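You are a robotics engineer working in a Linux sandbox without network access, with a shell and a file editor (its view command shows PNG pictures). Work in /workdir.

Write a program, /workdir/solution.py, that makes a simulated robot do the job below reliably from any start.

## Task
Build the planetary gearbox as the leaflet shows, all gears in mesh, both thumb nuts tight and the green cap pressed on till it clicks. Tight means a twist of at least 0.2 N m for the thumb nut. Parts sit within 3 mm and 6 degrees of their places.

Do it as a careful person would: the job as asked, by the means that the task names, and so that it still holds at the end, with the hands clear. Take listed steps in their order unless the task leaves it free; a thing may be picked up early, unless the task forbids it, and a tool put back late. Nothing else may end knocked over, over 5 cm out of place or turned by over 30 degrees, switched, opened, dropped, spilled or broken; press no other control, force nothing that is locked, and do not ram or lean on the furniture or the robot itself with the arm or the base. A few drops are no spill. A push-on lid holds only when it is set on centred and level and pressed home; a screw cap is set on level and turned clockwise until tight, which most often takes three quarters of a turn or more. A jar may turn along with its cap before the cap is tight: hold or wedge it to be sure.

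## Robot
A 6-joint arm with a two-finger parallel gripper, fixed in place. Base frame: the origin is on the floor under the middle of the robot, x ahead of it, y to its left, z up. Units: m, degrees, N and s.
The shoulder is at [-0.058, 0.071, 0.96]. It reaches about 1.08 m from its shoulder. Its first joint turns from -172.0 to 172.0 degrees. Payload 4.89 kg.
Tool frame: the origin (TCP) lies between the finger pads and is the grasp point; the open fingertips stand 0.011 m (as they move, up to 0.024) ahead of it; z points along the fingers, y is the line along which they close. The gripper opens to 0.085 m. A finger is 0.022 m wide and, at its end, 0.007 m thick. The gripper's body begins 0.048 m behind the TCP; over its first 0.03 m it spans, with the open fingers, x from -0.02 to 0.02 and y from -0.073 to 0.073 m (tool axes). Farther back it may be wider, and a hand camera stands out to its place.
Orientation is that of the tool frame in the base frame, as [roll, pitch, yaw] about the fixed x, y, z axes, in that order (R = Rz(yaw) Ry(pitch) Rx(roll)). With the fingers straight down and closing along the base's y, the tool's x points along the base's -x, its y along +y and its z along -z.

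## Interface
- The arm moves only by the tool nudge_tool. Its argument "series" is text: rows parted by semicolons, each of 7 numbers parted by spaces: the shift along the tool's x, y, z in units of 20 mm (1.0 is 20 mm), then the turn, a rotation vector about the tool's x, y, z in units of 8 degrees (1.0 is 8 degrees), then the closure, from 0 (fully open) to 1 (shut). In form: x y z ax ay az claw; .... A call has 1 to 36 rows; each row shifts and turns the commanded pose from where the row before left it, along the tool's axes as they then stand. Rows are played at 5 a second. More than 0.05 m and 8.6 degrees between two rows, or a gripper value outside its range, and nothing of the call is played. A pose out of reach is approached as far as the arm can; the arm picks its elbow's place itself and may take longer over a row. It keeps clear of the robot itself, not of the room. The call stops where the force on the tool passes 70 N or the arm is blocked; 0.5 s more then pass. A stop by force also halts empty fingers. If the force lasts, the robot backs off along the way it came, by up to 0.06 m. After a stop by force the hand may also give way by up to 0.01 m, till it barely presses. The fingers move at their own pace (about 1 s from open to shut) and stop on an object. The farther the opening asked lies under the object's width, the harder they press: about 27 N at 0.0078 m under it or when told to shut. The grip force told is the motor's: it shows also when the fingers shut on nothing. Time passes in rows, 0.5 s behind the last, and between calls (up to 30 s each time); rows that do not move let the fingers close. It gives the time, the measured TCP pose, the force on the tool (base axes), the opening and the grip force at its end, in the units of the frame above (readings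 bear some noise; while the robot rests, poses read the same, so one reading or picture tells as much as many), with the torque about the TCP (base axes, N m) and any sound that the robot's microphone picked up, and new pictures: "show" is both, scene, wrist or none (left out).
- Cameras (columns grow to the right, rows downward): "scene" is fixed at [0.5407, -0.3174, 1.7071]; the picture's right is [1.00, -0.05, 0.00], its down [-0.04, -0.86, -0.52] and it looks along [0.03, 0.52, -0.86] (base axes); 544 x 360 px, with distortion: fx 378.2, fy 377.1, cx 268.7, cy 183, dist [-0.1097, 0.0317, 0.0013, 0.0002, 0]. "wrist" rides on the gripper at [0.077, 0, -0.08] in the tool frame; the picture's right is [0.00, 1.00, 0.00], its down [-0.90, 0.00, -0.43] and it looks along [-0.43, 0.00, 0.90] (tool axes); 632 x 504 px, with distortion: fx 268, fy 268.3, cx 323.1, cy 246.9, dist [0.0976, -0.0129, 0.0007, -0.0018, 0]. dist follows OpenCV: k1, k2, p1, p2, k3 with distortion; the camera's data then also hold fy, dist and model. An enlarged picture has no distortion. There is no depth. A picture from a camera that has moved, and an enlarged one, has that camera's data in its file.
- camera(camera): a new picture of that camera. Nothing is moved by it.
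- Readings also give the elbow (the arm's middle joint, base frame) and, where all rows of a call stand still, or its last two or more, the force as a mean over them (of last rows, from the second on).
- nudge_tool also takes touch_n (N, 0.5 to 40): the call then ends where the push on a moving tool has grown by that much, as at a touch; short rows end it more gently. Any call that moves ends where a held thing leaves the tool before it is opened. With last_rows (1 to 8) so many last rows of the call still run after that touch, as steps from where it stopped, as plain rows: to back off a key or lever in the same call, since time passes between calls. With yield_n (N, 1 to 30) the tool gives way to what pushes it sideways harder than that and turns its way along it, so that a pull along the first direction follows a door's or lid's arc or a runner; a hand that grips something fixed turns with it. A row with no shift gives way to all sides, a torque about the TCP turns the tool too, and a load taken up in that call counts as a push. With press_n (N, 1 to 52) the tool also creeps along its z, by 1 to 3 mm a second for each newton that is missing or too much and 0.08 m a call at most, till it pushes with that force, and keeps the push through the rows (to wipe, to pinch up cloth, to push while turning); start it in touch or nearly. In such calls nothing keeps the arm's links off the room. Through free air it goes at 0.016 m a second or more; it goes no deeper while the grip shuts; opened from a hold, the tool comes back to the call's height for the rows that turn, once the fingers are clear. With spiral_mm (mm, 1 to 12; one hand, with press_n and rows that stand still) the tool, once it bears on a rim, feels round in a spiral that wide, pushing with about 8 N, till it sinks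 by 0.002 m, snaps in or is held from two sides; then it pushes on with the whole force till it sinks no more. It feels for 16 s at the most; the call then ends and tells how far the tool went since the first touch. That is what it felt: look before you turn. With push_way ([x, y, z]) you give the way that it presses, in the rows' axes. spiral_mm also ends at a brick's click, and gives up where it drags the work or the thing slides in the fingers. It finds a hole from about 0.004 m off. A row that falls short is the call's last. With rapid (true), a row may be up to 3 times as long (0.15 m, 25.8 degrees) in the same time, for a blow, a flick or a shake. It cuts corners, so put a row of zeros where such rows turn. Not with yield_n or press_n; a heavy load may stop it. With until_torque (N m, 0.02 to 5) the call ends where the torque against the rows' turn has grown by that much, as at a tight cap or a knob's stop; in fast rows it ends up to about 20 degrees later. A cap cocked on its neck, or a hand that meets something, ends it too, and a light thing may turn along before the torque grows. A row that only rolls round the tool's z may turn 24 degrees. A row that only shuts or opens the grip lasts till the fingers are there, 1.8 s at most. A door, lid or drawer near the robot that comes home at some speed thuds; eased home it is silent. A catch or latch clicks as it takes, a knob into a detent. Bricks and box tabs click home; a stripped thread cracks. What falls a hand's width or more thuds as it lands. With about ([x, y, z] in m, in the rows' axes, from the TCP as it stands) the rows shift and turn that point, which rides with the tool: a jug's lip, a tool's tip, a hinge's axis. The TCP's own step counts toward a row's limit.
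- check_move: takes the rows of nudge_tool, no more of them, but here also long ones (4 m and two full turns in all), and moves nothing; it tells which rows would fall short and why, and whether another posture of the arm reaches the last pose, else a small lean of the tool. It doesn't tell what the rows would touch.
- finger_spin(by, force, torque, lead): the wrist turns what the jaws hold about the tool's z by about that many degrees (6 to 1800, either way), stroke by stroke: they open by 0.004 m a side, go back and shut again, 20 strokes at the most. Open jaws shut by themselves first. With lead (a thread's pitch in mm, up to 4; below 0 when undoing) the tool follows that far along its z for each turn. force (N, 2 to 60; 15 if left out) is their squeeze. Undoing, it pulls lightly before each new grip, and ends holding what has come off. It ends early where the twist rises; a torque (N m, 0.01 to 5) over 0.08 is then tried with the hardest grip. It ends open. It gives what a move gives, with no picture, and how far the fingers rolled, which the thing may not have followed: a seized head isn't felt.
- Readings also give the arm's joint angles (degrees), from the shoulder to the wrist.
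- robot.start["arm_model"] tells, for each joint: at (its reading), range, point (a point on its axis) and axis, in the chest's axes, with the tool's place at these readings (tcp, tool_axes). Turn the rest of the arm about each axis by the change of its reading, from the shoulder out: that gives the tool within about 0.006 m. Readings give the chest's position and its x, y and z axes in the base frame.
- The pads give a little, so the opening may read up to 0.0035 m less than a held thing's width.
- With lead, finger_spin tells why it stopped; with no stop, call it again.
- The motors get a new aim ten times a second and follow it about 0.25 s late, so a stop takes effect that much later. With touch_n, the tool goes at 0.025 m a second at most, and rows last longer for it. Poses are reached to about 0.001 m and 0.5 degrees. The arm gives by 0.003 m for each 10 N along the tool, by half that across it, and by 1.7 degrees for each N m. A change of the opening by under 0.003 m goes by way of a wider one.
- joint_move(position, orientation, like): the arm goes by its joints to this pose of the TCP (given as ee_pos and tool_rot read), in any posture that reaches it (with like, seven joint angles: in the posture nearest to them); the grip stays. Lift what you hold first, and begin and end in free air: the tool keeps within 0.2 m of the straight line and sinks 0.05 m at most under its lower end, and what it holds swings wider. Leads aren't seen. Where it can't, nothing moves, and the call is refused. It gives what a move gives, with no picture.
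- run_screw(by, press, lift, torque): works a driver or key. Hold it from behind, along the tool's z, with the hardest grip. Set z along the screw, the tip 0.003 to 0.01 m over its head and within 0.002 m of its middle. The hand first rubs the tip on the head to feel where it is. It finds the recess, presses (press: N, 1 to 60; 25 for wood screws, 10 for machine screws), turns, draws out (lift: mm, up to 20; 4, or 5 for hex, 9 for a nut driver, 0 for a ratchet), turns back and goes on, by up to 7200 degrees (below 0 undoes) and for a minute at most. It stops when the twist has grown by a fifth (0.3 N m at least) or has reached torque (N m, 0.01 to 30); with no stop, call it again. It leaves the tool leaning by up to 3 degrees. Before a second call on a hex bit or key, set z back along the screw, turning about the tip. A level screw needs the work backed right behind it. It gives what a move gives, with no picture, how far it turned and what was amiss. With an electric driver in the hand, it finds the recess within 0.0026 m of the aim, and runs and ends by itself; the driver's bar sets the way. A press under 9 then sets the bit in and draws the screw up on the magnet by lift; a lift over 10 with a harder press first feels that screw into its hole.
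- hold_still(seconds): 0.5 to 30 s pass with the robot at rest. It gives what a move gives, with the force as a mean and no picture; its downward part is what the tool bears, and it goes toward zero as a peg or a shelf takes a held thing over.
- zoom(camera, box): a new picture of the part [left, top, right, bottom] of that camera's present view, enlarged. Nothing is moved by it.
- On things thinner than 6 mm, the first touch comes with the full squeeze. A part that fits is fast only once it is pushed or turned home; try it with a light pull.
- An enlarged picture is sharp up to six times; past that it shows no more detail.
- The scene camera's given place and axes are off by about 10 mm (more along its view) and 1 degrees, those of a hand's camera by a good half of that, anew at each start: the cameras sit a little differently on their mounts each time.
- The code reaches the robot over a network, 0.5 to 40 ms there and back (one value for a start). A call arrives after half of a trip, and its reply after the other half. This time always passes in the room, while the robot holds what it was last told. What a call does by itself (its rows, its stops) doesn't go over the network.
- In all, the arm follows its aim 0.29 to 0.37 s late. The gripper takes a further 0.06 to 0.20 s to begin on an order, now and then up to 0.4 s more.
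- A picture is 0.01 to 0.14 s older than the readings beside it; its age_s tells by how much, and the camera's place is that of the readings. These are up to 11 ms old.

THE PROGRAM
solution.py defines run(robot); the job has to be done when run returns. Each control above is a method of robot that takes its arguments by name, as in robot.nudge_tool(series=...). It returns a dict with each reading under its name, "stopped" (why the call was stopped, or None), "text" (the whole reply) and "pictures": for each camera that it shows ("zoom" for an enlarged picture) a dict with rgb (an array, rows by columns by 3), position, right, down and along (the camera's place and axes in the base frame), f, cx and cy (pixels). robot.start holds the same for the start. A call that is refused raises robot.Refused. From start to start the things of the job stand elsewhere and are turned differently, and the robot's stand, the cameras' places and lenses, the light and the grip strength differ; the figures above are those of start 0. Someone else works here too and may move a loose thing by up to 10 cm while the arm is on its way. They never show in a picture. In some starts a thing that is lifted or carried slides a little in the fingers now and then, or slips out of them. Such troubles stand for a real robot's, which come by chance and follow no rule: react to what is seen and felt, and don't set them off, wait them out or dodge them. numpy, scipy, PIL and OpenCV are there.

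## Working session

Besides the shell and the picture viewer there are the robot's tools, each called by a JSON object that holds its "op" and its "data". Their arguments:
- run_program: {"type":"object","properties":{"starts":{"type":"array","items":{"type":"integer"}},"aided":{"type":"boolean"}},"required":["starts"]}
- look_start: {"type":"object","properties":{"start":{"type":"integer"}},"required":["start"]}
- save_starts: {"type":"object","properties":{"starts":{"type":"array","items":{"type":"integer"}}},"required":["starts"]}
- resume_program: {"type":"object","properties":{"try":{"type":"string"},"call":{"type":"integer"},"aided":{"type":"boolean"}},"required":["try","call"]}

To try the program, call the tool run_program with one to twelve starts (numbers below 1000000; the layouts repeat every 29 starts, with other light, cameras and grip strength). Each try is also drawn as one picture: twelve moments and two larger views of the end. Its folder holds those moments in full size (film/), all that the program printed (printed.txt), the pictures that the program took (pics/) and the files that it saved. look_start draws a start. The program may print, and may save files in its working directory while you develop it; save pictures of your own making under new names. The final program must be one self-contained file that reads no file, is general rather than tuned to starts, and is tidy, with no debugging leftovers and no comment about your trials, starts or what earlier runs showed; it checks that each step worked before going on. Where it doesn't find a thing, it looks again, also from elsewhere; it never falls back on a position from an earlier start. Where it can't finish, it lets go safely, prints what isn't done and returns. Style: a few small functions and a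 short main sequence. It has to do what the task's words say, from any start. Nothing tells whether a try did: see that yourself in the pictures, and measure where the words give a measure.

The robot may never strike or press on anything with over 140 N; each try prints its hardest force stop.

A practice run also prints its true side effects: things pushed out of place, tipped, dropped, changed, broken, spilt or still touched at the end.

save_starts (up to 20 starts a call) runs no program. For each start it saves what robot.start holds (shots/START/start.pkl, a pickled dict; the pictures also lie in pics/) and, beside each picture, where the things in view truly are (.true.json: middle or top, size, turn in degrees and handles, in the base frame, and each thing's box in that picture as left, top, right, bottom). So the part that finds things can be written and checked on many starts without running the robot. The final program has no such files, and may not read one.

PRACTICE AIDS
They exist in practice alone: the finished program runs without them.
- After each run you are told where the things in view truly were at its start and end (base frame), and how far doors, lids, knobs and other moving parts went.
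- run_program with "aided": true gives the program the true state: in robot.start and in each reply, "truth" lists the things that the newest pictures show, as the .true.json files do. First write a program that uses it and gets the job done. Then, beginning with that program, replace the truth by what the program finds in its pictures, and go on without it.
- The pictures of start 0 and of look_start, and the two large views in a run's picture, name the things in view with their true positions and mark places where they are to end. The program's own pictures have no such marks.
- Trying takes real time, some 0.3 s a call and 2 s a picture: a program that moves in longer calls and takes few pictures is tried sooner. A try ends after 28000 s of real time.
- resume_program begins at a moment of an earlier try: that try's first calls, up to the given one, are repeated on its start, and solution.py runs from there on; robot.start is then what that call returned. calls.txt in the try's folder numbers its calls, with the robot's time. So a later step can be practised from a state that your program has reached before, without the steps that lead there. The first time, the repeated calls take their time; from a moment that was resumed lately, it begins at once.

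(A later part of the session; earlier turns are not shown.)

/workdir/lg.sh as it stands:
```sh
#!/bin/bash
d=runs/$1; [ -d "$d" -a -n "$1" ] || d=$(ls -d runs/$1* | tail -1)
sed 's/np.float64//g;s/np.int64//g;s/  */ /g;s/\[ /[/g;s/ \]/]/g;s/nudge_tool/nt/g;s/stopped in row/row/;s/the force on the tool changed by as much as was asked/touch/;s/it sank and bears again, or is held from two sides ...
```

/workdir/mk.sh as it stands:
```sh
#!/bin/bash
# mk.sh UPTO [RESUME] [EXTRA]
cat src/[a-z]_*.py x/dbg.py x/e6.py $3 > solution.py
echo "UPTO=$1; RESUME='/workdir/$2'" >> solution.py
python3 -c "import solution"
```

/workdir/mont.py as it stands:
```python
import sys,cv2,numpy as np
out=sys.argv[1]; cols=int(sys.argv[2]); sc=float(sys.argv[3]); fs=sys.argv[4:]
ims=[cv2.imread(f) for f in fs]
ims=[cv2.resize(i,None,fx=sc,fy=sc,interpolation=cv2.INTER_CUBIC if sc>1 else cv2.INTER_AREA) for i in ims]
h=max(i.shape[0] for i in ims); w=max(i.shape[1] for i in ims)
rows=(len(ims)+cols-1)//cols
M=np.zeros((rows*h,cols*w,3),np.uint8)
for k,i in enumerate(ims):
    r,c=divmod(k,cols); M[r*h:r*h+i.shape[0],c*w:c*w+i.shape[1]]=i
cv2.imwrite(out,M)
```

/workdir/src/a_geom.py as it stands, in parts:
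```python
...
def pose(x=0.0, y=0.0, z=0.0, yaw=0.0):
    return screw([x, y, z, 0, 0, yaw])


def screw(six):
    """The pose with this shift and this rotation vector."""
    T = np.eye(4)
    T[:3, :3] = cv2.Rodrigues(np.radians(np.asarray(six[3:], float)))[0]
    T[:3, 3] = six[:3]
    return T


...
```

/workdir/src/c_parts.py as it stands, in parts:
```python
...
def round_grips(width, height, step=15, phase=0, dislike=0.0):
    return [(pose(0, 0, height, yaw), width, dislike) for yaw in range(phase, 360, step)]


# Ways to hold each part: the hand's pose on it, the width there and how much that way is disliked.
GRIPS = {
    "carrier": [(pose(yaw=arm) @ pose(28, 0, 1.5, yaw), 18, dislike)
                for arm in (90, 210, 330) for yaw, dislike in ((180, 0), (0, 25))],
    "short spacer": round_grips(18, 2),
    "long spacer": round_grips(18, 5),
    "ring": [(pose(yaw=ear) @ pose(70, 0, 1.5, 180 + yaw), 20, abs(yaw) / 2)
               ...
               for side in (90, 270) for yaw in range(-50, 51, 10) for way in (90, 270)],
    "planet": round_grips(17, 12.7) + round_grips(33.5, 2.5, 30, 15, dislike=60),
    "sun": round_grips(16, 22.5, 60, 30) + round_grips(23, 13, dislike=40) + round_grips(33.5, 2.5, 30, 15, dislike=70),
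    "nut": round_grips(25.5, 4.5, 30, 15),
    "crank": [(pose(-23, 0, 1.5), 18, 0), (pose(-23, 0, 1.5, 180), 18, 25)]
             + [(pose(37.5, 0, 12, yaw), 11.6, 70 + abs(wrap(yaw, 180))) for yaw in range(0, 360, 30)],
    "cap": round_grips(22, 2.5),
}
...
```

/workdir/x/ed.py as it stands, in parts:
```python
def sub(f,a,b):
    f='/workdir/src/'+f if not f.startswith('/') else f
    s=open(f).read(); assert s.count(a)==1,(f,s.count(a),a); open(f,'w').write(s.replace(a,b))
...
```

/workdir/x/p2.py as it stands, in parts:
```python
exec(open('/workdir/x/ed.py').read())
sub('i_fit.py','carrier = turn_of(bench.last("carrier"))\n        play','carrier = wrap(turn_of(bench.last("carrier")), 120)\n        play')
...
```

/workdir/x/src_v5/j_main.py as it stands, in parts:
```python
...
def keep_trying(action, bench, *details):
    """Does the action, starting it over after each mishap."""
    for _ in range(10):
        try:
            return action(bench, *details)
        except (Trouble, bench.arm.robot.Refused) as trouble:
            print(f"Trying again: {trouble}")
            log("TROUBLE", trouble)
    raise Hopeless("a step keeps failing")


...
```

{"op": "run_program", "data": {"starts": [1,2,4,6,9,13,15,18,19,21,24,27], "aided": true}}

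```text
start 1: the program ran to its end; ended at 1502 s after 789 calls; force stops 0; side effects: none; picture: runs/044_start1/film.png
truly, at the start (base frame, m): gearbox base middle [0.674, 0.381, 0.785], turned 86.0 degrees; planet carrier middle [0.708, 0.725, 0.758], turned -90.0 degrees; short spacer middle [0.47, 0.404, 0.745], turned -96.0 degrees; short spacer middle [0.487, 0.66, 0.749], turned -68.0 degrees; ring gear middle [0.693, 0.582, 0.749], turned -90.0 degrees; planet gear middle [0.541, 0.417, 0.75], turned 103.0 degrees; planet gear middle [0.567, 0.514, 0.754], turned 86.0 degrees; planet gear middle [0.571, 0.677, 0.754], turned -104.0 degrees; sun gear middle [0.42, 0.712, 0.754], turned 166.0 degrees; planet carrier middle [0.601, -0.15, 0.754], turned 172.0 degrees; long spacer middle [0.773, 0.37, 0.749], turned -10.0 degrees; long spacer middle [0.465, 0.278, 0.749], turned 103.0 degrees; ring gear middle [0.688, 0.134, 0.749], turned -90.0 degrees; planet gear middle [0.499, 0.032, 0.754], turned -24.0 degrees; planet gear middle [0.649, 0.009, 0.754], turned -107.0 degrees; planet gear middle [0.592, 0.134, 0.754], turned -147.0 degrees
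truly, at the end (base frame, m): gearbox base middle [0.674, 0.381, 0.785], turned 86.0 degrees; planet carrier middle [0.67, 0.388, 0.769], turned 26.0 degrees; ring gear middle [0.674, 0.381, 0.768], turned -94.0 degrees; planet gear middle [0.657, 0.356, 0.773], turned 130.0 degrees; planet gear middle [0.704, 0.379, 0.773], turned 71.0 degrees; planet gear middle [0.661, 0.408, 0.802], turned -168.0 degrees; sun gear middle [0.674, 0.381, 0.777], turned 147.0 degrees; planet carrier middle [0.67, 0.374, 0.798], turned 147.0 degrees; ring gear middle [0.674, 0.381, 0.797], turned -94.0 degrees; planet gear middle [0.704, 0.379, 0.802], turned 10.0 degrees; planet gear middle [0.657, 0.356, 0.802], turned 132.0 degrees; planet gear middle [0.66, 0.408, 0.773], turned 160.0 degrees; sun gear middle [0.674, 0.381, 0.806], turned -93.0 degrees; hand crank middle [0.674, 0.378, 0.828], turned -93.0 degrees; thumb nut middle [0.678, 0.451, 0.81], turned 17.0 degrees; thumb nut middle [0.669, 0.311, 0.81], turned -68.0 degrees
Trying again: dropped
Trying again: dropped
Trying again: the planet has to be taken hold of anew
Trying again: dropped
Trying again: the nut has to be taken hold of anew
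Trying again: the nut has to be taken hold of anew
Trying again: dropped
Trying again: the crank has to be taken hold of anew
Trying again: dropped
Trying again: the cap has to be taken hold of anew
Trying again: the cap has to be taken hold of anew
Trying again: the cap has to be taken hold of anew
done

start 2: the program ran to its end; ended at 1212 s after 665 calls; force stops 0; side effects: none; picture: runs/044_start2/film.png
truly, at the start (base frame, m): gearbox base middle [0.597, 0.24, 0.785], turned -53.0 degrees; planet carrier middle [0.377, 0.553, 0.758], turned -45.0 degrees; short spacer middle [0.499, 0.168, 0.745], turned -17.0 degrees; short spacer middle [0.273, 0.244, 0.745], turned -72.0 degrees; ring gear middle [0.467, 0.442, 0.749], turned -45.0 degrees; planet gear middle [0.424, 0.179, 0.75], turned -9.0 degrees; planet gear middle [0.419, 0.289, 0.754], turned -129.0 degrees; planet gear middle [0.325, 0.305, 0.754], turned 98.0 degrees; sun gear middle [0.298, 0.482, 0.758], turned -45.0 degrees; planet carrier middle [0.952, -0.027, 0.754], turned -50.0 degrees; long spacer middle [0.69, 0.098, 0.753], turned 130.0 degrees; long spacer middle [0.648, 0.391, 0.749], turned -167.0 degrees; ring gear middle [0.781, 0.128, 0.749], turned -45.0 degrees; planet gear middle [0.49, 0.082, 0.75], turned 140.0 degrees; planet gear middle [0.691, -0.036, 0.754], turned 71.0 degrees; planet gear middle [0.668, -0.134, 0.75], turned -153.0 degrees
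truly, at the end (base frame, m): gearbox base middle [0.598, 0.24, 0.785], turned -53.0 degrees; planet carrier middle [0.604, 0.245, 0.769], turned -52.0 degrees; ring gear middle [0.598, 0.24, 0.797], turned -53.0 degrees; planet gear middle [0.57, 0.252, 0.773], turned -38.0 degrees; planet gear middle [0.602, 0.211, 0.773], turned -67.0 degrees; planet gear middle [0.57, 0.252, 0.802], turned 81.0 degrees; sun gear middle [0.598, 0.241, 0.806], turned -52.0 degrees; planet carrier middle [0.604, 0.245, 0.798], turned -52.0 degrees; long spacer middle [0.555, 0.296, 0.783], turned 78.0 degrees; long spacer middle [0.64, 0.185, 0.783], turned -175.0 degrees; ring gear middle [0.598, 0.24, 0.768], turned -53.0 degrees; planet gear middle [0.622, 0.259, 0.773], turned -159.0 degrees; planet gear middle [0.602, 0.211, 0.802], turned 141.0 degrees; planet gear middle [0.622, 0.259, 0.802], turned -128.0 degrees; sun gear middle [0.598, 0.24, 0.777], turned 67.0 degrees; hand crank middle [0.6, 0.238, 0.828], turned -52.0 degrees
Trying again: dropped
Trying again: dropped
Trying again: the long spacer has to be taken hold of anew
Trying again: dropped
Trying again: dropped
Trying again: dropped
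done

start 4: the program ran to its end; ended at 1364 s after 689 calls; force stops 0; side effects: none; picture: runs/044_start4/film.png
truly, at the start (base frame, m): gearbox base middle [0.41, 0.212, 0.785], turned 159.0 degrees; planet carrier middle [0.268, 0.599, 0.758], turned -45.0 degrees; short spacer middle [0.407, 0.036, 0.745], turned -127.0 degrees; short spacer middle [0.225, 0.463, 0.749], turned -43.0 degrees; ring gear middle [0.36, 0.488, 0.749], turned -45.0 degrees; planet gear middle [0.58, 0.353, 0.75], turned 129.0 degrees; planet gear middle [0.486, 0.373, 0.75], turned -98.0 degrees; planet gear middle [0.109, 0.345, 0.75], turned 153.0 degrees; sun gear middle [0.208, 0.416, 0.758], turned -104.0 degrees; planet carrier middle [0.902, 0.151, 0.754], turned 31.0 degrees; long spacer middle [0.496, 0.085, 0.753], turned -86.0 degrees; long spacer middle [0.679, -0.088, 0.753], turned 125.0 degrees; ring gear middle [0.675, 0.163, 0.749], turned -45.0 degrees; planet gear middle [0.654, -0.022, 0.754], turned -107.0 degrees; planet gear middle [0.476, -0.02, 0.75], turned 163.0 degrees; planet gear middle [0.539, 0.031, 0.754], turned -38.0 degrees
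truly, at the end (base frame, m): gearbox base middle [0.41, 0.212, 0.785], turned 159.0 degrees; planet carrier middle [0.415, 0.206, 0.769], turned -140.0 degrees; ring gear middle [0.41, 0.212, 0.797], turned 159.0 degrees; planet gear middle [0.38, 0.207, 0.773], turned 113.0 degrees; planet gear middle [0.421, 0.24, 0.773], turned -66.0 degrees; planet gear middle [0.429, 0.189, 0.802], turned 84.0 degrees; sun gear middle [0.41, 0.212, 0.806], turned -141.0 degrees; planet carrier middle [0.403, 0.211, 0.798], turned 99.0 degrees; long spacer middle [0.476, 0.187, 0.783], turned -60.0 degrees; ring gear middle [0.41, 0.212, 0.768], turned -21.0 degrees; planet gear middle [0.421, 0.24, 0.802], turned -66.0 degrees; planet gear middle [0.381, 0.207, 0.802], turned -156.0 degrees; planet gear middle [0.429, 0.189, 0.773], turned -65.0 degrees; sun gear middle [0.41, 0.212, 0.777], turned -81.0 degrees; hand crank middle [0.413, 0.211, 0.828], turned -21.0 degrees; thumb nut middle [0.475, 0.187, 0.81], turned -175.0 degrees
Trying again: stopped in row 7: the held thing left the tool; the commanded pose is now the measured one
Trying again: dropped
Trying again: dropped
Trying again: the long spacer has to be taken hold of anew
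Trying again: dropped
Trying again: stopped in row 8: the held thing left the tool; the commanded pose is now the measured one
Trying again: the cap has to be taken hold of anew
done

start 6: the program ran to its end; ended at 308 s after 175 calls; force stops 0; side effects: none; picture: runs/044_start6/film.png
truly, at the start (base frame, m): gearbox base middle [0.585, 0.317, 0.785], turned -45.0 degrees; planet carrier middle [0.376, 0.624, 0.758], turned -45.0 degrees; short spacer middle [0.374, 0.261, 0.745], turned 179.0 degrees; short spacer middle [0.726, 0.382, 0.745], turned 26.0 degrees; ring gear middle [0.467, 0.513, 0.749], turned -45.0 degrees; planet gear middle [0.316, 0.558, 0.754], turned 176.0 degrees; planet gear middle [0.644, 0.442, 0.75], turned 106.0 degrees; planet gear middle [0.413, 0.412, 0.754], turned 144.0 degrees; sun gear middle [0.254, 0.53, 0.758], turned 71.0 degrees; planet carrier middle [0.854, 0.151, 0.758], turned -162.0 degrees; long spacer middle [0.411, 0.28, 0.749], turned -71.0 degrees; long spacer middle [0.403, 0.219, 0.749], turned -44.0 degrees; ring gear middle [0.759, 0.025, 0.749], turned -83.0 degrees; planet gear middle [0.493, 0.221, 0.75], turned 52.0 degrees; planet gear middle [0.655, -0.061, 0.75], turned -145.0 degrees; planet gear middle [0.456, 0.175, 0.75], turned -7.0 degrees
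truly, at the end (base frame, m): gearbox base middle [0.585, 0.317, 0.785], turned -45.0 degrees; planet carrier middle [0.376, 0.624, 0.758], turned -45.0 degrees; short spacer middle [0.462, 0.267, 0.748], turned -118.0 degrees; short spacer middle [0.635, 0.267, 0.757], turned 3.0 degrees; ring gear middle [0.467, 0.513, 0.749], turned -45.0 degrees; planet gear middle [0.316, 0.558, 0.754], turned 176.0 degrees; planet gear middle [0.644, 0.442, 0.75], turned 106.0 degrees; planet gear middle [0.413, 0.412, 0.754], turned 144.0 degrees; sun gear middle [0.254, 0.53, 0.758], turned 71.0 degrees; planet carrier middle [0.579, 0.319, 0.769], turned 74.0 degrees; long spacer middle [0.411, 0.28, 0.749], turned -71.0 degrees; long spacer middle [0.403, 0.219, 0.749], turned -44.0 degrees; ring gear middle [0.759, 0.025, 0.749], turned -83.0 degrees; planet gear middle [0.493, 0.221, 0.75], turned 52.0 degrees; planet gear middle [0.655, -0.061, 0.75], turned -145.0 degrees; planet gear middle [0.456, 0.175, 0.75], turned -7.0 degrees
Trying again: dropped
Trying again: dropped
Trying again: there is no room to take hold of the short spacer
Trying again: there is no room to take hold of the short spacer
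Trying again: there is no room to take hold of the short spacer
Trying again: there is no room to take hold of the short spacer
Trying again: there is no room to take hold of the short spacer
Trying again: there is no room to take hold of the short spacer
Trying again: there is no room to take hold of the short spacer
Trying again: there is no room to take hold of the short spacer
Trying again: there is no room to take hold of the short spacer
FAILED Hopeless('a step keeps failing')

start 9: the program ran to its end; ended at 645 s after 335 calls; force stops 0; side effects: none; picture: runs/044_start9/film.png
truly, at the start (base frame, m): gearbox base middle [0.656, 0.246, 0.785], turned -45.0 degrees; planet carrier middle [0.452, 0.314, 0.758], turned -138.0 degrees; short spacer middle [0.325, 0.282, 0.745], turned 141.0 degrees; short spacer middle [0.64, 0.587, 0.745], turned 90.0 degrees; ring gear middle [0.538, 0.442, 0.749], turned -45.0 degrees; planet gear middle [0.568, 0.169, 0.75], turned 135.0 degrees; planet gear middle [0.488, 0.15, 0.75], turned 135.0 degrees; planet gear middle [0.259, 0.48, 0.75], turned 54.0 degrees; sun gear middle [0.41, 0.484, 0.758], turned 64.0 degrees; planet carrier middle [1.06, 0.003, 0.754], turned 33.0 degrees; long spacer middle [0.605, 0.116, 0.749], turned 138.0 degrees; long spacer middle [0.768, -0.051, 0.753], turned -157.0 degrees; ring gear middle [0.832, 0.132, 0.749], turned -33.0 degrees; planet gear middle [0.534, 0.218, 0.75], turned 21.0 degrees; planet gear middle [0.706, 0.346, 0.75], turned -59.0 degrees; planet gear middle [0.847, -0.087, 0.754], turned -122.0 degrees
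truly, at the end (base frame, m): gearbox base middle [0.656, 0.246, 0.785], turned -45.0 degrees; ring gear middle [0.538, 0.442, 0.749], turned -45.0 degrees; planet gear middle [0.259, 0.48, 0.75], turned 54.0 degrees; sun gear middle [0.41, 0.484, 0.758], turned 64.0 degrees; planet carrier middle [1.055, -0.06, 0.769], turned 6.0 degrees; long spacer middle [0.768, -0.051, 0.753], turned -157.0 degrees; ring gear middle [0.656, 0.246, 0.768], turned -45.0 degrees; planet gear middle [0.627, 0.254, 0.773], turned 1.0 degrees; planet gear middle [0.847, -0.087, 0.754], turned -122.0 degrees; hand crank middle [0.358, 0.381, 0.759], turned -89.0 degrees; thumb nut middle [0.845, 0.004, 0.751], turned 1.0 degrees; axle cap middle [0.961, -0.132, 0.747], turned 20.0 degrees; blue plug middle [1.16, -0.01, 0.747], turned 45.0 degrees; yellow plug middle [1.142, 0.042, 0.747], turned 45.0 degrees; right gear tray middle [0.826, 0.034, 0.745], turned -33.0 degrees; black plug middle [1.177, 0.075, 0.747], turned 45.0 degrees
Trying again: the short spacer has to be taken hold of anew
Trying again: dropped
Trying again: there is no room to take hold of the carrier
Trying again: there is no room to take hold of the carrier
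Trying again: there is no room to take hold of the carrier
Trying again: there is no room to take hold of the carrier
Trying again: there is no room to take hold of the carrier
Trying again: there is no room to take hold of the carrier
Trying again: there is no room to take hold of the carrier
Trying again: there is no room to take hold of the carrier
Trying again: there is no room to take hold of the carrier
FAILED Hopeless('a step keeps failing')

start 13: the program ran to its end; ended at 1303 s after 711 calls; force stops 0; side effects: none; picture: runs/044_start13/film.png
truly, at the start (base frame, m): gearbox base middle [0.628, 0.194, 0.785], turned -48.0 degrees; planet carrier middle [0.417, 0.527, 0.758], turned 71.0 degrees; short spacer middle [0.492, 0.021, 0.745], turned 32.0 degrees; short spacer middle [0.349, 0.46, 0.749], turned -50.0 degrees; ring gear middle [0.503, 0.407, 0.749], turned -45.0 degrees; planet gear middle [0.55, 0.544, 0.75], turned 165.0 degrees; planet gear middle [0.478, 0.109, 0.75], turned -101.0 degrees; planet gear middle [0.366, 0.271, 0.754], turned 16.0 degrees; sun gear middle [0.236, 0.437, 0.754], turned 120.0 degrees; planet carrier middle [0.737, -0.084, 0.758], turned 1.0 degrees; long spacer middle [0.753, 0.305, 0.749], turned -98.0 degrees; long spacer middle [0.551, -0.003, 0.749], turned -41.0 degrees; ring gear middle [0.817, 0.093, 0.749], turned -45.0 degrees; planet gear middle [0.582, 0.065, 0.75], turned 62.0 degrees; planet gear middle [0.948, 0.178, 0.75], turned 129.0 degrees; planet gear middle [0.643, -0.124, 0.75], turned 37.0 degrees
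truly, at the end (base frame, m): gearbox base middle [0.627, 0.194, 0.785], turned -48.0 degrees; planet carrier middle [0.62, 0.196, 0.798], turned 72.0 degrees; ring gear middle [0.627, 0.194, 0.797], turned 132.0 degrees; planet gear middle [0.649, 0.214, 0.802], turned 148.0 degrees; planet gear middle [0.633, 0.165, 0.773], turned -152.0 degrees; planet gear middle [0.65, 0.214, 0.773], turned 28.0 degrees; sun gear middle [0.627, 0.194, 0.806], turned 72.0 degrees; planet carrier middle [0.62, 0.197, 0.769], turned 71.0 degrees; ring gear middle [0.627, 0.194, 0.768], turned -48.0 degrees; planet gear middle [0.599, 0.204, 0.773], turned -32.0 degrees; planet gear middle [0.633, 0.165, 0.802], turned 147.0 degrees; planet gear middle [0.599, 0.203, 0.802], turned 58.0 degrees; sun gear middle [0.627, 0.194, 0.777], turned 11.0 degrees; hand crank middle [0.63, 0.191, 0.828], turned -47.0 degrees; thumb nut middle [0.58, 0.246, 0.81], turned -80.0 degrees; thumb nut middle [0.674, 0.142, 0.81], turned -157.0 degrees
Trying again: dropped
Trying again: dropped
Trying again: the planet has to be taken hold of anew
Trying again: dropped
Trying again: dropped
Trying again: dropped
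Trying again: there is no room to take hold of the cap
Trying again: there is no room to take hold of the cap
Trying again: there is no room to take hold of the cap
Trying again: the cap has to be taken hold of anew
done

start 15: the program ran to its end; ended at 340 s after 184 calls; force stops 0; side effects: none; picture: runs/044_start15/film.png
truly, at the start (base frame, m): gearbox base middle [0.645, 0.241, 0.785], turned -47.0 degrees; planet carrier middle [0.427, 0.521, 0.758], turned -123.0 degrees; short spacer middle [0.484, 0.145, 0.745], turned -129.0 degrees; short spacer middle [0.612, 0.082, 0.745], turned 69.0 degrees; ring gear middle [0.529, 0.44, 0.749], turned -42.0 degrees; planet gear middle [0.311, 0.378, 0.754], turned -168.0 degrees; planet gear middle [0.753, 0.322, 0.75], turned 117.0 degrees; planet gear middle [0.542, 0.174, 0.75], turned -15.0 degrees; sun gear middle [0.608, 0.628, 0.754], turned 114.0 degrees; planet carrier middle [0.956, 0.041, 0.758], turned -155.0 degrees; long spacer middle [0.556, 0.089, 0.749], turned 171.0 degrees; long spacer middle [0.781, -0.035, 0.753], turned -2.0 degrees; ring gear middle [0.841, 0.121, 0.749], turned -47.0 degrees; planet gear middle [0.918, -0.038, 0.754], turned 76.0 degrees; planet gear middle [1.089, 0.139, 0.75], turned -75.0 degrees; planet gear middle [0.829, 0.0, 0.754], turned -47.0 degrees
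truly, at the end (base frame, m): gearbox base middle [0.645, 0.241, 0.785], turned -47.0 degrees; planet carrier middle [0.638, 0.243, 0.769], turned 73.0 degrees; short spacer middle [0.692, 0.189, 0.757], turned -121.0 degrees; short spacer middle [0.527, 0.095, 0.748], turned -11.0 degrees; ring gear middle [0.529, 0.44, 0.749], turned -42.0 degrees; planet gear middle [0.753, 0.322, 0.75], turned 117.0 degrees; planet gear middle [0.542, 0.174, 0.75], turned -15.0 degrees; sun gear middle [0.608, 0.628, 0.754], turned 114.0 degrees; planet carrier middle [0.956, 0.041, 0.758], turned -155.0 degrees; long spacer middle [0.556, 0.087, 0.749], turned 172.0 degrees; long spacer middle [0.781, -0.035, 0.753], turned -2.0 degrees; ring gear middle [0.841, 0.121, 0.749], turned -47.0 degrees; planet gear middle [0.918, -0.038, 0.754], turned 76.0 degrees; planet gear middle [1.089, 0.139, 0.75], turned -75.0 degrees; planet gear middle [0.829, 0.0, 0.754], turned -47.0 degrees; sun gear middle [1.07, 0.064, 0.754], turned -149.0 degrees
Trying again: dropped
Trying again: stopped in row 25: the held thing left the tool; the commanded pose is now the measured one
Trying again: dropped
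Trying again: there is no room to take hold of the short spacer
Trying again: there is no room to take hold of the short spacer
Trying again: there is no room to take hold of the short spacer
Trying again: there is no room to take hold of the short spacer
Trying again: there is no room to take hold of the short spacer
Trying again: there is no room to take hold of the short spacer
Trying again: there is no room to take hold of the short spacer
Trying again: there is no room to take hold of the short spacer
Trying again: there is no room to take hold of the short spacer
Trying again: there is no room to take hold of the short spacer
FAILED Hopeless('a step keeps failing')

start 18: the program ran to its end; ended at 1434 s after 761 calls; force stops 0; side effects: none; picture: runs/044_start18/film.png
truly, at the start (base frame, m): gearbox base middle [0.585, 0.175, 0.785], turned -45.0 degrees; planet carrier middle [0.377, 0.493, 0.758], turned -45.0 degrees; short spacer middle [0.484, 0.0, 0.745], turned -175.0 degrees; short spacer middle [0.675, 0.311, 0.745], turned 78.0 degrees; ring gear middle [0.469, 0.382, 0.749], turned -45.0 degrees; planet gear middle [0.333, 0.236, 0.754], turned -29.0 degrees; planet gear middle [0.466, 0.151, 0.75], turned -107.0 degrees; planet gear middle [0.184, 0.277, 0.75], turned 149.0 degrees; sun gear middle [0.278, 0.429, 0.758], turned -73.0 degrees; planet carrier middle [0.89, -0.062, 0.758], turned -57.0 degrees; long spacer middle [0.518, -0.042, 0.749], turned 144.0 degrees; long spacer middle [0.877, -0.218, 0.749], turned 179.0 degrees; ring gear middle [0.8, 0.05, 0.749], turned -57.0 degrees; planet gear middle [0.661, -0.134, 0.754], turned -7.0 degrees; planet gear middle [0.921, 0.086, 0.75], turned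 3.0 degrees; planet gear middle [0.534, 0.034, 0.75], turned -141.0 degrees
truly, at the end (base frame, m): gearbox base middle [0.585, 0.175, 0.785], turned -45.0 degrees; planet carrier middle [0.591, 0.181, 0.769], turned -44.0 degrees; ring gear middle [0.585, 0.175, 0.768], turned -45.0 degrees; planet gear middle [0.606, 0.197, 0.773], turned -1.0 degrees; planet gear middle [0.556, 0.183, 0.773], turned -121.0 degrees; planet gear middle [0.607, 0.197, 0.802], turned 120.0 degrees; sun gear middle [0.585, 0.176, 0.806], turned -45.0 degrees; planet carrier middle [0.591, 0.181, 0.798], turned -45.0 degrees; long spacer middle [0.635, 0.126, 0.783], turned -162.0 degrees; ring gear middle [0.585, 0.175, 0.797], turned -45.0 degrees; planet gear middle [0.557, 0.183, 0.802], turned 30.0 degrees; planet gear middle [0.593, 0.147, 0.802], turned -31.0 degrees; planet gear middle [0.593, 0.147, 0.773], turned 150.0 degrees; sun gear middle [0.585, 0.176, 0.777], turned -165.0 degrees; hand crank middle [0.588, 0.173, 0.828], turned -45.0 degrees; thumb nut middle [0.635, 0.126, 0.81], turned -72.0 degrees
Trying again: dropped
Trying again: dropped
Trying again: dropped
Trying again: the sun has to be taken hold of anew
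Trying again: dropped
Trying again: the nut does not sit well between the fingers
Trying again: stopped in row 8: the held thing left the tool; the commanded pose is now the measured one
Trying again: the fingers did not get hold of the crank
Trying again: the crank has to be taken hold of anew
done

start 19: the program ran to its end; ended at 1491 s after 835 calls; force stops 0; side effects: none; picture: runs/044_start19/film.png
truly, at the start (base frame, m): gearbox base middle [0.692, 0.219, 0.785], turned -42.0 degrees; planet carrier middle [0.487, 0.558, 0.758], turned 16.0 degrees; short spacer middle [0.409, 0.171, 0.745], turned -64.0 degrees; short spacer middle [0.388, 0.469, 0.749], turned -25.0 degrees; ring gear middle [0.563, 0.424, 0.749], turned -46.0 degrees; planet gear middle [0.463, 0.396, 0.754], turned 43.0 degrees; planet gear middle [0.729, 0.334, 0.75], turned 55.0 degrees; planet gear middle [0.311, 0.416, 0.754], turned 109.0 degrees; sun gear middle [0.36, 0.311, 0.758], turned -167.0 degrees; planet carrier middle [1.053, -0.091, 0.754], turned 3.0 degrees; long spacer middle [0.631, 0.019, 0.749], turned -8.0 degrees; long spacer middle [0.762, 0.027, 0.753], turned 22.0 degrees; ring gear middle [0.887, 0.093, 0.749], turned -45.0 degrees; planet gear middle [0.669, 0.095, 0.75], turned 53.0 degrees; planet gear middle [0.618, 0.143, 0.75], turned 54.0 degrees; planet gear middle [0.605, 0.073, 0.75], turned 7.0 degrees
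truly, at the end (base frame, m): gearbox base middle [0.693, 0.218, 0.785], turned -42.0 degrees; planet carrier middle [0.695, 0.212, 0.769], turned -162.0 degrees; ring gear middle [0.693, 0.218, 0.797], turned -43.0 degrees; planet gear middle [0.702, 0.19, 0.802], turned -27.0 degrees; planet gear middle [0.702, 0.19, 0.773], turned -26.0 degrees; planet gear middle [0.713, 0.241, 0.802], turned 62.0 degrees; sun gear middle [0.693, 0.219, 0.777], turned 138.0 degrees; planet carrier middle [0.686, 0.22, 0.798], turned 78.0 degrees; long spacer middle [0.744, 0.171, 0.783], turned 6.0 degrees; ring gear middle [0.693, 0.219, 0.768], turned -42.0 degrees; planet gear middle [0.713, 0.241, 0.773], turned 93.0 degrees; planet gear middle [0.664, 0.225, 0.802], turned 33.0 degrees; planet gear middle [0.664, 0.225, 0.773], turned 3.0 degrees; sun gear middle [0.693, 0.219, 0.806], turned -103.0 degrees; hand crank middle [0.696, 0.216, 0.828], turned -43.0 degrees; thumb nut middle [0.745, 0.171, 0.81], turned 127.0 degrees
Trying again: the carrier is no longer where it was
Trying again: dropped
Trying again: the carrier has to be taken hold of anew
Trying again: the carrier has to be taken hold of anew
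Trying again: dropped
Trying again: dropped
Trying again: the carrier has to be taken hold of anew
Trying again: dropped
Trying again: the long spacer has to be taken hold of anew
Trying again: the planet has to be taken hold of anew
Trying again: dropped
Trying again: the sun has to be taken hold of anew
done

start 21: the program ran to its end; ended at 1458 s after 798 calls; force stops 0; side effects: none; picture: runs/044_start21/film.png
truly, at the start (base frame, m): gearbox base middle [0.69, 0.275, 0.785], turned -43.0 degrees; planet carrier middle [0.483, 0.589, 0.758], turned -45.0 degrees; short spacer middle [0.375, 0.395, 0.749], turned 48.0 degrees; ring gear middle [0.573, 0.477, 0.749], turned -45.0 degrees; planet gear middle [0.347, 0.32, 0.75], turned -117.0 degrees; planet gear middle [0.499, 0.191, 0.75], turned -57.0 degrees; planet gear middle [0.708, 0.411, 0.75], turned -147.0 degrees; sun gear middle [0.639, 0.686, 0.754], turned -15.0 degrees; planet carrier middle [1.067, -0.011, 0.754], turned 2.0 degrees; long spacer middle [0.821, 0.322, 0.749], turned -133.0 degrees; long spacer middle [0.579, 0.137, 0.749], turned -78.0 degrees; ring gear middle [0.901, 0.134, 0.749], turned -46.0 degrees; planet gear middle [0.836, -0.114, 0.754], turned 92.0 degrees; planet gear middle [0.813, -0.018, 0.754], turned 29.0 degrees; planet gear middle [0.827, 0.048, 0.754], turned -50.0 degrees; sun gear middle [0.753, 0.089, 0.758], turned -86.0 degrees
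truly, at the end (base frame, m): gearbox base middle [0.69, 0.275, 0.785], turned -43.0 degrees; planet carrier middle [0.695, 0.28, 0.769], turned -43.0 degrees; ring gear middle [0.69, 0.275, 0.768], turned 137.0 degrees; planet gear middle [0.699, 0.247, 0.802], turned 150.0 degrees; planet gear middle [0.699, 0.246, 0.773], turned -118.0 degrees; planet gear middle [0.661, 0.282, 0.773], turned -178.0 degrees; sun gear middle [0.69, 0.275, 0.806], turned -42.0 degrees; planet carrier middle [0.692, 0.268, 0.798], turned -162.0 degrees; long spacer middle [0.639, 0.322, 0.783], turned 126.0 degrees; long spacer middle [0.741, 0.227, 0.783], turned -58.0 degrees; ring gear middle [0.69, 0.275, 0.797], turned -43.0 degrees; planet gear middle [0.71, 0.297, 0.802], turned 122.0 degrees; planet gear middle [0.66, 0.281, 0.802], turned 61.0 degrees; planet gear middle [0.71, 0.297, 0.773], turned 1.0 degrees; sun gear middle [0.69, 0.275, 0.777], turned -102.0 degrees; hand crank middle [0.693, 0.273, 0.828], turned -42.0 degrees
Trying again: dropped
Trying again: the short spacer has to be taken hold of anew
Trying again: dropped
Trying again: the carrier has to be taken hold of anew
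Trying again: dropped
Trying again: the part is stuck
Trying again: the part is stuck
Trying again: dropped
Trying again: dropped
done

start 24: the program ran to its end; ended at 1912 s after 1082 calls; force stops 0; side effects: none; picture: runs/044_start24/film.png
truly, at the start (base frame, m): gearbox base middle [0.644, 0.171, 0.785], turned -47.0 degrees; planet carrier middle [0.401, 0.469, 0.758], turned -14.0 degrees; short spacer middle [0.413, 0.307, 0.749], turned 28.0 degrees; short spacer middle [0.778, 0.231, 0.745], turned 6.0 degrees; ring gear middle [0.509, 0.358, 0.749], turned -136.0 degrees; planet gear middle [0.507, 0.043, 0.75], turned 158.0 degrees; planet gear middle [0.558, 0.5, 0.75], turned 64.0 degrees; planet gear middle [0.322, 0.387, 0.754], turned 45.0 degrees; sun gear middle [0.5, 0.152, 0.754], turned -68.0 degrees; planet carrier middle [0.963, -0.034, 0.758], turned -45.0 degrees; long spacer middle [0.744, -0.061, 0.753], turned 134.0 degrees; long spacer middle [0.572, -0.002, 0.749], turned 17.0 degrees; ring gear middle [0.852, 0.057, 0.749], turned -45.0 degrees; planet gear middle [0.455, 0.099, 0.75], turned 63.0 degrees; planet gear middle [1.087, 0.023, 0.75], turned -41.0 degrees; planet gear middle [0.969, -0.167, 0.75], turned -65.0 degrees
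truly, at the end (base frame, m): gearbox base middle [0.644, 0.171, 0.785], turned -46.0 degrees; planet carrier middle [0.65, 0.176, 0.798], turned -46.0 degrees; ring gear middle [0.644, 0.171, 0.768], turned 134.0 degrees; planet gear middle [0.652, 0.142, 0.773], turned 89.0 degrees; planet gear middle [0.615, 0.179, 0.773], turned 28.0 degrees; planet gear middle [0.616, 0.179, 0.802], turned -2.0 degrees; sun gear middle [0.644, 0.171, 0.777], turned -106.0 degrees; planet carrier middle [0.637, 0.173, 0.769], turned 74.0 degrees; long spacer middle [0.693, 0.121, 0.783], turned 25.0 degrees; ring gear middle [0.644, 0.171, 0.797], turned -46.0 degrees; planet gear middle [0.666, 0.192, 0.773], turned 117.0 degrees; planet gear middle [0.652, 0.142, 0.802], turned -62.0 degrees; planet gear middle [0.666, 0.192, 0.802], turned -32.0 degrees; sun gear middle [0.644, 0.171, 0.806], turned -46.0 degrees; hand crank middle [0.647, 0.169, 0.828], turned -46.0 degrees; thumb nut middle [0.693, 0.12, 0.81], turned 64.0 degrees
Trying again: dropped
Trying again: the carrier has to be taken hold of anew
Trying again: dropped
Trying again: the fingers did not get hold of the short spacer
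Trying again: the short spacer has to be taken hold of anew
Trying again: dropped
Trying again: dropped
Trying again: the long spacer has to be taken hold of anew
Trying again: the planet has to be taken hold of anew
Trying again: dropped
Trying again: the nut has to be taken hold of anew
Trying again: the nut has to be taken hold of anew
Trying again: the nut has to be taken hold of anew
Trying again: the nut has to be taken hold of anew
done

start 27: the program ran to its end; ended at 1808 s after 942 calls; force stops 0; side effects: none; picture: runs/044_start27/film.png
truly, at the start (base frame, m): gearbox base middle [0.59, 0.238, 0.785], turned -52.0 degrees; planet carrier middle [0.377, 0.553, 0.758], turned -45.0 degrees; short spacer middle [0.51, 0.333, 0.745], turned -157.0 degrees; short spacer middle [0.674, 0.349, 0.745], turned 77.0 degrees; ring gear middle [0.467, 0.442, 0.749], turned -45.0 degrees; planet gear middle [0.338, 0.41, 0.754], turned -176.0 degrees; planet gear middle [0.468, 0.098, 0.75], turned -74.0 degrees; planet gear middle [0.49, 0.164, 0.75], turned 18.0 degrees; sun gear middle [0.531, 0.605, 0.754], turned -12.0 degrees; planet carrier middle [0.893, 0.037, 0.758], turned -45.0 degrees; long spacer middle [0.68, -0.099, 0.753], turned 24.0 degrees; long spacer middle [0.714, 0.255, 0.749], turned -44.0 degrees; ring gear middle [0.781, 0.128, 0.749], turned -45.0 degrees; planet gear middle [0.573, 0.096, 0.75], turned -173.0 degrees; planet gear middle [0.62, 0.019, 0.754], turned 63.0 degrees; planet gear middle [0.779, -0.1, 0.754], turned -88.0 degrees
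truly, at the end (base frame, m): gearbox base middle [0.59, 0.238, 0.785], turned -53.0 degrees; planet carrier middle [0.596, 0.243, 0.798], turned -53.0 degrees; ring gear middle [0.589, 0.238, 0.797], turned -53.0 degrees; planet gear middle [0.593, 0.208, 0.802], turned 112.0 degrees; planet gear middle [0.613, 0.256, 0.773], turned -38.0 degrees; planet gear middle [0.562, 0.249, 0.773], turned 21.0 degrees; sun gear middle [0.59, 0.238, 0.777], turned -52.0 degrees; planet carrier middle [0.595, 0.243, 0.769], turned -52.0 degrees; long spacer middle [0.547, 0.294, 0.783], turned 85.0 degrees; long spacer middle [0.632, 0.183, 0.783], turned -8.0 degrees; ring gear middle [0.589, 0.238, 0.768], turned -53.0 degrees; planet gear middle [0.594, 0.208, 0.773], turned -68.0 degrees; planet gear middle [0.562, 0.25, 0.802], turned 82.0 degrees; planet gear middle [0.614, 0.256, 0.802], turned -66.0 degrees; sun gear middle [0.589, 0.238, 0.806], turned -174.0 degrees; hand crank middle [0.591, 0.235, 0.828], turned -53.0 degrees
Trying again: the short spacer is no longer where it was
Trying again: dropped
Trying again: dropped
Trying again: the sun has to be taken hold of anew
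Trying again: dropped
Trying again: the nut has to be taken hold of anew
Trying again: the nut has to be taken hold of anew
Trying again: the fingers did not get hold of the crank
Trying again: dropped
Trying again: the crank has to be taken hold of anew
Trying again: the crank is no longer where it was
Trying again: the crank has to be taken hold of anew
Trying again: the crank has to be taken hold of anew
Trying again: the crank has to be taken hold of anew
Trying again: the crank has to be taken hold of anew
Trying again: dropped
Trying again: the cap has to be taken hold of anew
Trying again: the cap has to be taken hold of anew
Trying again: the cap has to be taken hold of anew
done
```

```bash
cd /workdir && for s in 6 15 9 13; do echo "--- $s"; grep -m1 -B4 "no room" runs/044_start$s/log.txt | cut -c1-210; done; python3 mont.py v/m.png 4 0.7 $(for s in 6 15 9; do ls runs/044_start$s/o*loc* | tail -1; done) runs/044_start13/o0$(grep -m1 "no room" runs/044_start13/log.txt | sed 's/.*c\([0-9]*\)\].*/\1/')_loc*
```

```text
--- 6
[ 229.5 c119]  LOST short spacer [443.02 278.09 852.28]
[ 233.1 c121]   base [-0.06  0.02  0.    0.    0.   -0.01] 0.7
[ 235.4 c123] examine short spacer [442.45 276.25 747.51] 90:0.93/74 0:0.22/-36
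[ 237.7 c125]  twice 90:0.79 12:0.14
[ 237.7 c125] TROUBLE there is no room to take hold of the short spacer
--- 15
[ 247.5 c122] === step 2 ('short spacer', 180, 12) real 414.46 cpu 63.14
[ 249.3 c124]   base [ 0.02 -0.24  0.    0.    0.    0.01] 0.74
[ 252.1 c126] examine short spacer [526.79  93.97 747.49] 90:0.99/79 0:0.21/-37
[ 254.3 c128]  twice 90:0.90 12:0.24
[ 254.3 c128] TROUBLE there is no room to take hold of the short spacer
--- 9
[ 472.1 c265]  known carrier 0.70[1054  -45  764]
[ 481.3 c267] examine carrier [1055.4   -58.77  756.38] 106:0.62/102 90:0.26/-110 179:0.14/-188 0:0.12/-253
[ 484.7 c269]  twice 105:0.63 89:0.24 178:0.09 2:0.10
[ 484.7 c269]  twice 105:0.63 95:0.17 108:0.15 119:0.12 116:0.16 114:0.15 102:0.14 92:0.16 89:0.16 83:0.13 92:0.11 104:0.16 105:0.45 100:0.15 86:0.08 73:0.07 73:0.13 153:0.12 151:0.11 163:0.07 161:0.07 162:0.08
[ 484.7 c269] TROUBLE there is no room to take hold of the carrier
--- 13
[1184.3 c630]   patch cap [539.12 188.67 752.59] 93.8 0.77
[1184.3 c630]  known cap 0.77[539 189 753]
[1193.6 c632] examine cap [533.28 189.98 753.23] 93:0.88/53 87:0.65/31 0:0.27/-18 0:0.26/-19
[1196.9 c634]  twice 95:0.74 83:0.76 10:0.24 8:0.28 172:0.24 167:0.23
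[1196.9 c634] TROUBLE there is no room to take hold of the cap
```

View /workdir/v/m.png

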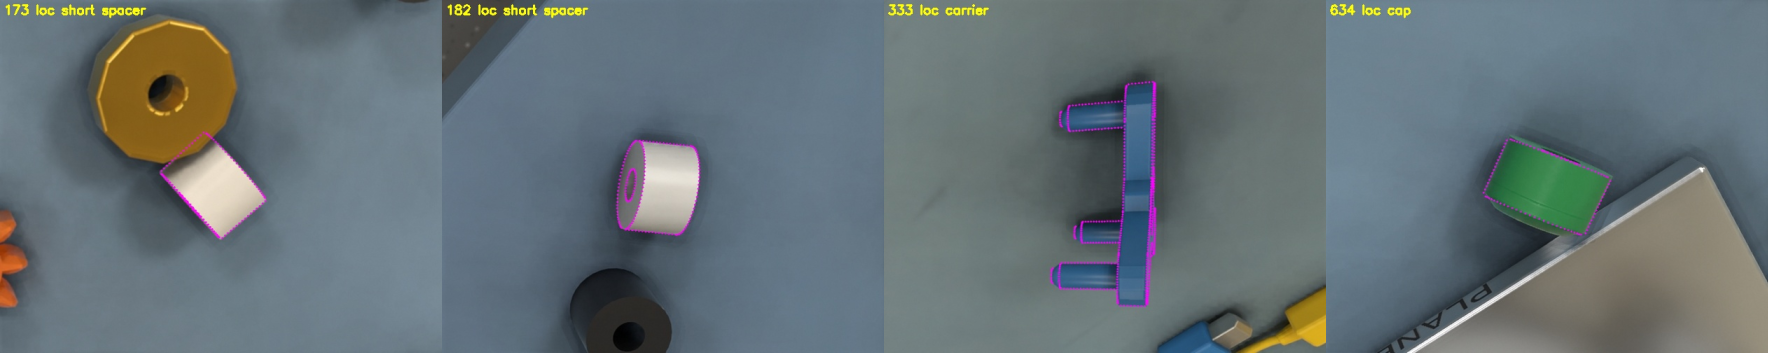

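```bash
cd /workdir && python3 - <<'EOF'
exec(open('/workdir/x/ed.py').read())
sub('c_parts.py','''# Ways to hold each part:''','''def face_grips(thickness, x=0.0):
    """Grips across the two flat faces, good only for carrying a part that lies on its side to more room."""
    return [(pose(x, 0, thickness / 2, yaw) @ screw([0, 0, 0, side, 0, 0]) @ pose(z=-3.5), thickness, 400)
            for yaw in range(0, 360, 60) for side in (-90, 90)]


# Ways to hold each part:''')
sub('c_parts.py','''for yaw, dislike in ((180, 0), (0, 25))],''','''for yaw, dislike in ((180, 0), (0, 25))] + face_grips(8),''')
sub('c_parts.py','round_grips(18, 2),','round_grips(18, 2) + face_grips(11),')
sub('c_parts.py','round_grips(18, 5),','round_grips(18, 5) + face_grips(18),')
sub('c_parts.py','30, 15, dislike=60),','30, 15, dislike=60) + face_grips(20.3),')
sub('c_parts.py','round_grips(25.5, 4.5, 30, 15),','round_grips(25.5, 4.5, 30, 15) + face_grips(14.2),')
sub('c_parts.py','''(pose(-23, 0, 1.5, 180), 18, 25)]
''','''(pose(-23, 0, 1.5, 180), 18, 25)] + face_grips(8, -23)
''')
sub('c_parts.py','round_grips(22, 2.5),','round_grips(22, 2.5) + face_grips(13),')
sub('j_main.py','for _ in range(10):','for _ in range(15):')
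EOF
grep -h " grips " runs/044*/log.txt | sed 's/.*grips [0-9]* \[ *//' | awk '{printf "%d ",$1}' | tr ' ' '\n' | sort -n | tail -70 | tr '\n' ' '; ./mk.sh 3 'runs/044_start6/state2.pkl'; grep "===\|DROPPED" runs/044_start{6,9}/log.txt | cut -c1-100
```

```text
47 47 47 47 52 62 64 67 68 71 73 77 86 88 89 89 90 92 94 95 110 118 144 157 182 189 191 193 195 197 198 199 200 201 203 204 204 216 218 232 246 249 253 282 348 372 375 392 439 444 470 475 522 526 531 549 563 570 570 571 572 576 577 581 584 607 619 625 668 676 runs/044_start6/log.txt:[ 103.9 c47] === step 0 ('carrier', 0, 16) real 257.06 cpu 38.73
runs/044_start6/log.txt:[ 126.3 c59] ######## DROPPED carrier [785.46 220.4  855.29] 221.88
runs/044_start6/log.txt:[ 178.6 c86] === step 1 ('short spacer', 0, 12) real 330.01 cpu 47.27
runs/044_start6/log.txt:[ 210.2 c107] === step 2 ('short spacer', 180, 12) real 366.09 cpu 48.87
runs/044_start6/log.txt:[ 229.5 c119] ######## DROPPED short spacer [442.61 277.62 854.51] 148.09
runs/044_start9/log.txt:[ 105.5 c47] === step 0 ('carrier', 0, 16) real 261.93 cpu 39.66
runs/044_start9/log.txt:[ 141.2 c68] === step 1 ('short spacer', 0, 12) real 298.17 cpu 41.88
runs/044_start9/log.txt:[ 181.8 c89] === step 2 ('short spacer', 180, 12) real 343.24 cpu 43.57
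runs/044_start9/log.txt:[ 250.1 c123] === step 3 ('ring', 0, 23) real 415.09 cpu 47.61
runs/044_start9/log.txt:[ 289.3 c146] === step 4 ('planet', 90, 24) real 463.77 cpu 49.88
runs/044_start9/log.txt:[ 327.1 c169] === step 5 ('planet', 210, 24) real 516.25 cpu 55.61
runs/044_start9/log.txt:[ 363.2 c192] === step 6 ('planet', 330, 24) real 576.55 cpu 61.38
runs/044_start9/log.txt:[ 397.5 c215] === step 7 ('sun', 0, 24) real 631.81 cpu 67.7
runs/044_start9/log.txt:[ 436.2 c242] === step 8 ('carrier', 0, 45) real 701.58 cpu 74.66
runs/044_start9/log.txt:[ 459.4 c256] ######## DROPPED carrier [969.28  68.63 859.76] 359.79
```

```bash
cd /workdir && sed -i 's/thickness, 400)/thickness, 1000)/' src/c_parts.py && ./mk.sh 3 'runs/044_start6/state2.pkl'
```

```text
(no output)
```

{"op": "resume_program", "data": {"try": "044_start6", "call": 119}}

```text
start 6: the program ran to its end; ended at 347 s after 70 calls; force stops 0; side effects: none; picture: runs/045_start6/film.png
truly, at the start (base frame, m): gearbox base middle [0.585, 0.317, 0.785], turned -45.0 degrees; planet carrier middle [0.376, 0.624, 0.758], turned -45.0 degrees; short spacer middle [0.374, 0.261, 0.745], turned 179.0 degrees; short spacer middle [0.726, 0.382, 0.745], turned 26.0 degrees; ring gear middle [0.467, 0.513, 0.749], turned -45.0 degrees; planet gear middle [0.316, 0.558, 0.754], turned 176.0 degrees; planet gear middle [0.644, 0.442, 0.75], turned 106.0 degrees; planet gear middle [0.413, 0.412, 0.754], turned 144.0 degrees; sun gear middle [0.254, 0.53, 0.758], turned 71.0 degrees; planet carrier middle [0.854, 0.151, 0.758], turned -162.0 degrees; long spacer middle [0.411, 0.28, 0.749], turned -71.0 degrees; long spacer middle [0.403, 0.219, 0.749], turned -44.0 degrees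; ring gear middle [0.759, 0.025, 0.749], turned -83.0 degrees; planet gear middle [0.493, 0.221, 0.75], turned 52.0 degrees; planet gear middle [0.655, -0.061, 0.75], turned -145.0 degrees; planet gear middle [0.456, 0.175, 0.75], turned -7.0 degrees
truly, at the end (base frame, m): gearbox base middle [0.585, 0.317, 0.785], turned -45.0 degrees; planet carrier middle [0.376, 0.624, 0.758], turned -45.0 degrees; short spacer middle [0.536, 0.367, 0.757], turned 178.0 degrees; short spacer middle [0.635, 0.267, 0.757], turned 3.0 degrees; ring gear middle [0.467, 0.513, 0.749], turned -45.0 degrees; planet gear middle [0.316, 0.558, 0.754], turned 176.0 degrees; planet gear middle [0.644, 0.442, 0.75], turned 106.0 degrees; planet gear middle [0.413, 0.412, 0.754], turned 144.0 degrees; sun gear middle [0.254, 0.53, 0.758], turned 71.0 degrees; planet carrier middle [0.579, 0.319, 0.769], turned 74.0 degrees; long spacer middle [0.411, 0.28, 0.749], turned -71.0 degrees; long spacer middle [0.403, 0.219, 0.749], turned -44.0 degrees; ring gear middle [0.759, 0.025, 0.749], turned -83.0 degrees; planet gear middle [0.493, 0.221, 0.75], turned 52.0 degrees; planet gear middle [0.655, -0.061, 0.75], turned -145.0 degrees; planet gear middle [0.456, 0.175, 0.75], turned -7.0 degrees
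Trying again: the short spacer has to be taken hold of anew
Trying again: it found no way there; nothing moved
Trying again: the short spacer has to be taken hold of anew
done
```

```bash
cd /workdir && ./lg.sh 045 | cut -c1-170; ./mk.sh 9 'runs/044_start9/state8.pkl'
```

```text
[230.5 c108] === step 2 ('short spacer', 180, 12) real 125.88 cpu 0.67
[234.1 c110] base [0.05 0.08 0. 0. 0. 0.05] 0.7
[236.9 c112] examine short spacer [373.94 260.49 747.51] 0:0.00/-69
[240.1 c115] patch short spacer [524.48 447.03 751.33] 87.37 0.66
[240.1 c116] patch short spacer [456.7 268.79 750.98] 89.39 0.77
[240.1 c117] patch short spacer [176.83 403.02 750.96] 91.42 0.42
[240.1 c117] known short spacer 0.66[524 447 751] 0.77[457 269 751]
[248.4 c119] examine short spacer [461.57 266.23 747.51] 90:0.87/63 0:0.23/-33
[250.7 c121] twice 90:0.73 12:0.17
[250.7 c121] grips 86 [1130. 1131. 1131. 1133. 1135. 1135. 1135. 1136. 1137. 1133. 1138. 1138. 1134. 1136.]
[256.3 c123] second look [0.1 0.07 -0.01 0.07 -0.24 -0.] 0.78 grip [3.9 -3.61 5.5 -66.34 -73.68 73.68] tilt 6.0 z 8.49
[260.9 c126] gripped 11.2 14.6 [-0.5, -0.5, -0.8] err [0.72 0.92 0.42 0.09 0.19 -0.16]
[260.9 c126] TROUBLE the short spacer has to be taken hold of anew
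[264.9 c128] ! nt row 11: touch None [-1.0, 0.2, 1.1]
[267.6 c128] set down [751.4 190.61 748.19 -35.58 -38.59 -79.91] short 3.85 tilt 89.82
[274.2 c132] base [0.14 -0.09 0. 0. 0. 0.01] 0.71
[277.1 c134] examine short spacer [750.52 189.53 747.51] 89:0.87/63 0:0.17/-44
[279.4 c136] twice 89:0.79 8:0.18
[279.4 c136] grips 24 [223. 230. 235. 236. 243. 243. 248. 250. 255. 255. 262. 263. 267. 267.]
[283.2 c138] second look [-0.11 0.03 -0.08 -0.2 0.85 -0.] 0.77 grip [-0.08 0. 0.19 -73.21 0. 164.44] tilt 42.0 z 12.89
[283.2 c139] TROUBLE it found no way there; nothing moved
[286.3 c141] base [-0.07 0.23 0. 0. 0. -0.03] 0.67
[289.3 c143] examine short spacer [750.99 191.45 747.51] 89:0.88/67 0:0.19/-40
[291.5 c145] twice 89:0.70 14:0.21
[291.5 c145] grips 23 [297. 304. 309. 311. 316. 317. 322. 324. 329. 330. 335. 336. 342. 342.]
[294.9 c147] second look [-1.15 -0.47 -0.23 -0.1 0.28 -0.01] 0.81 grip [-0.08 0. 0.19 -73.21 0. 164.44] tilt 41.53 z 13.63
[300.2 c150] gripped 16.9 9.0 [-0.5, -0.1, 0.0] err [1.26 0.39 -1.35 0.05 0.33 -0.08]
[300.2 c150] TROUBLE the short spacer has to be taken hold of anew
[304.2 c152] ! nt row 11: touch None [-0.9, 0.5, 0.9]
[306.9 c152] set down [750.17 190.55 746.17 51.32 2.08 -167.87] short 3.96 tilt 14.33
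[312.1 c156] base [-0.3 -0.2 0. 0. 0. -0.] 0.7
[315.0 c158] examine short spacer [750.68 189.76 747.51] 0:0.81/56 89:0.35/-15
[315.0 c158] grips 21 [8. 11. 9. 15. 14. 17. 17. 22. 17. 22. 18. 19. 19. 19.]
[318.1 c160] second look [-0.16 -0.3 0.89 0. 0. -0.01] 0.77 grip [0. 0. 2. 0. 0. 180.] tilt 0.0 z 4.16
[322.4 c163] gripped 16.6 6.7 [0.5, 1.1, 0.6] err [0.76 -0.11 -0.08 0.2 0. 0.21]
[326.1 c165] hold [0.15 -0.01 -0.43] [0.07 0.02 10.] 0.92 16.6
[329.5 c168] entry err [-0.35 0.25 0.53 -0. 0.2 0.01] [-0.2, 0.0, -0.8] roll -4.74
[330.7 c170] ! nt row 3: sank None [-0.3, 0.2, 0.7]
[338.2 c170] pressed [-0.2 0.06 0.13 0.3 -0.2 0.01] [-0.3, 0.2, 0.7] [0.01, 0.0, -0.01] 16.6
[342.4 c174] seen short spacer [0.19 -0.11 0.45 0.05 -0.51 -10.] 0.94
[343.4 c175] === step 3 ('ring', 0, 23) real 296.7 cpu 12.94
[347.4 c177] times {'nt': [35, 86, 92], 'zoom': [23, 36, 0], 'joint_move': [4, 4, 4], 'nt+touch_n': [6, 27, 15], 'nt+press_n+spiral_mm': [1, 8, 8]} cpu 12.95
```

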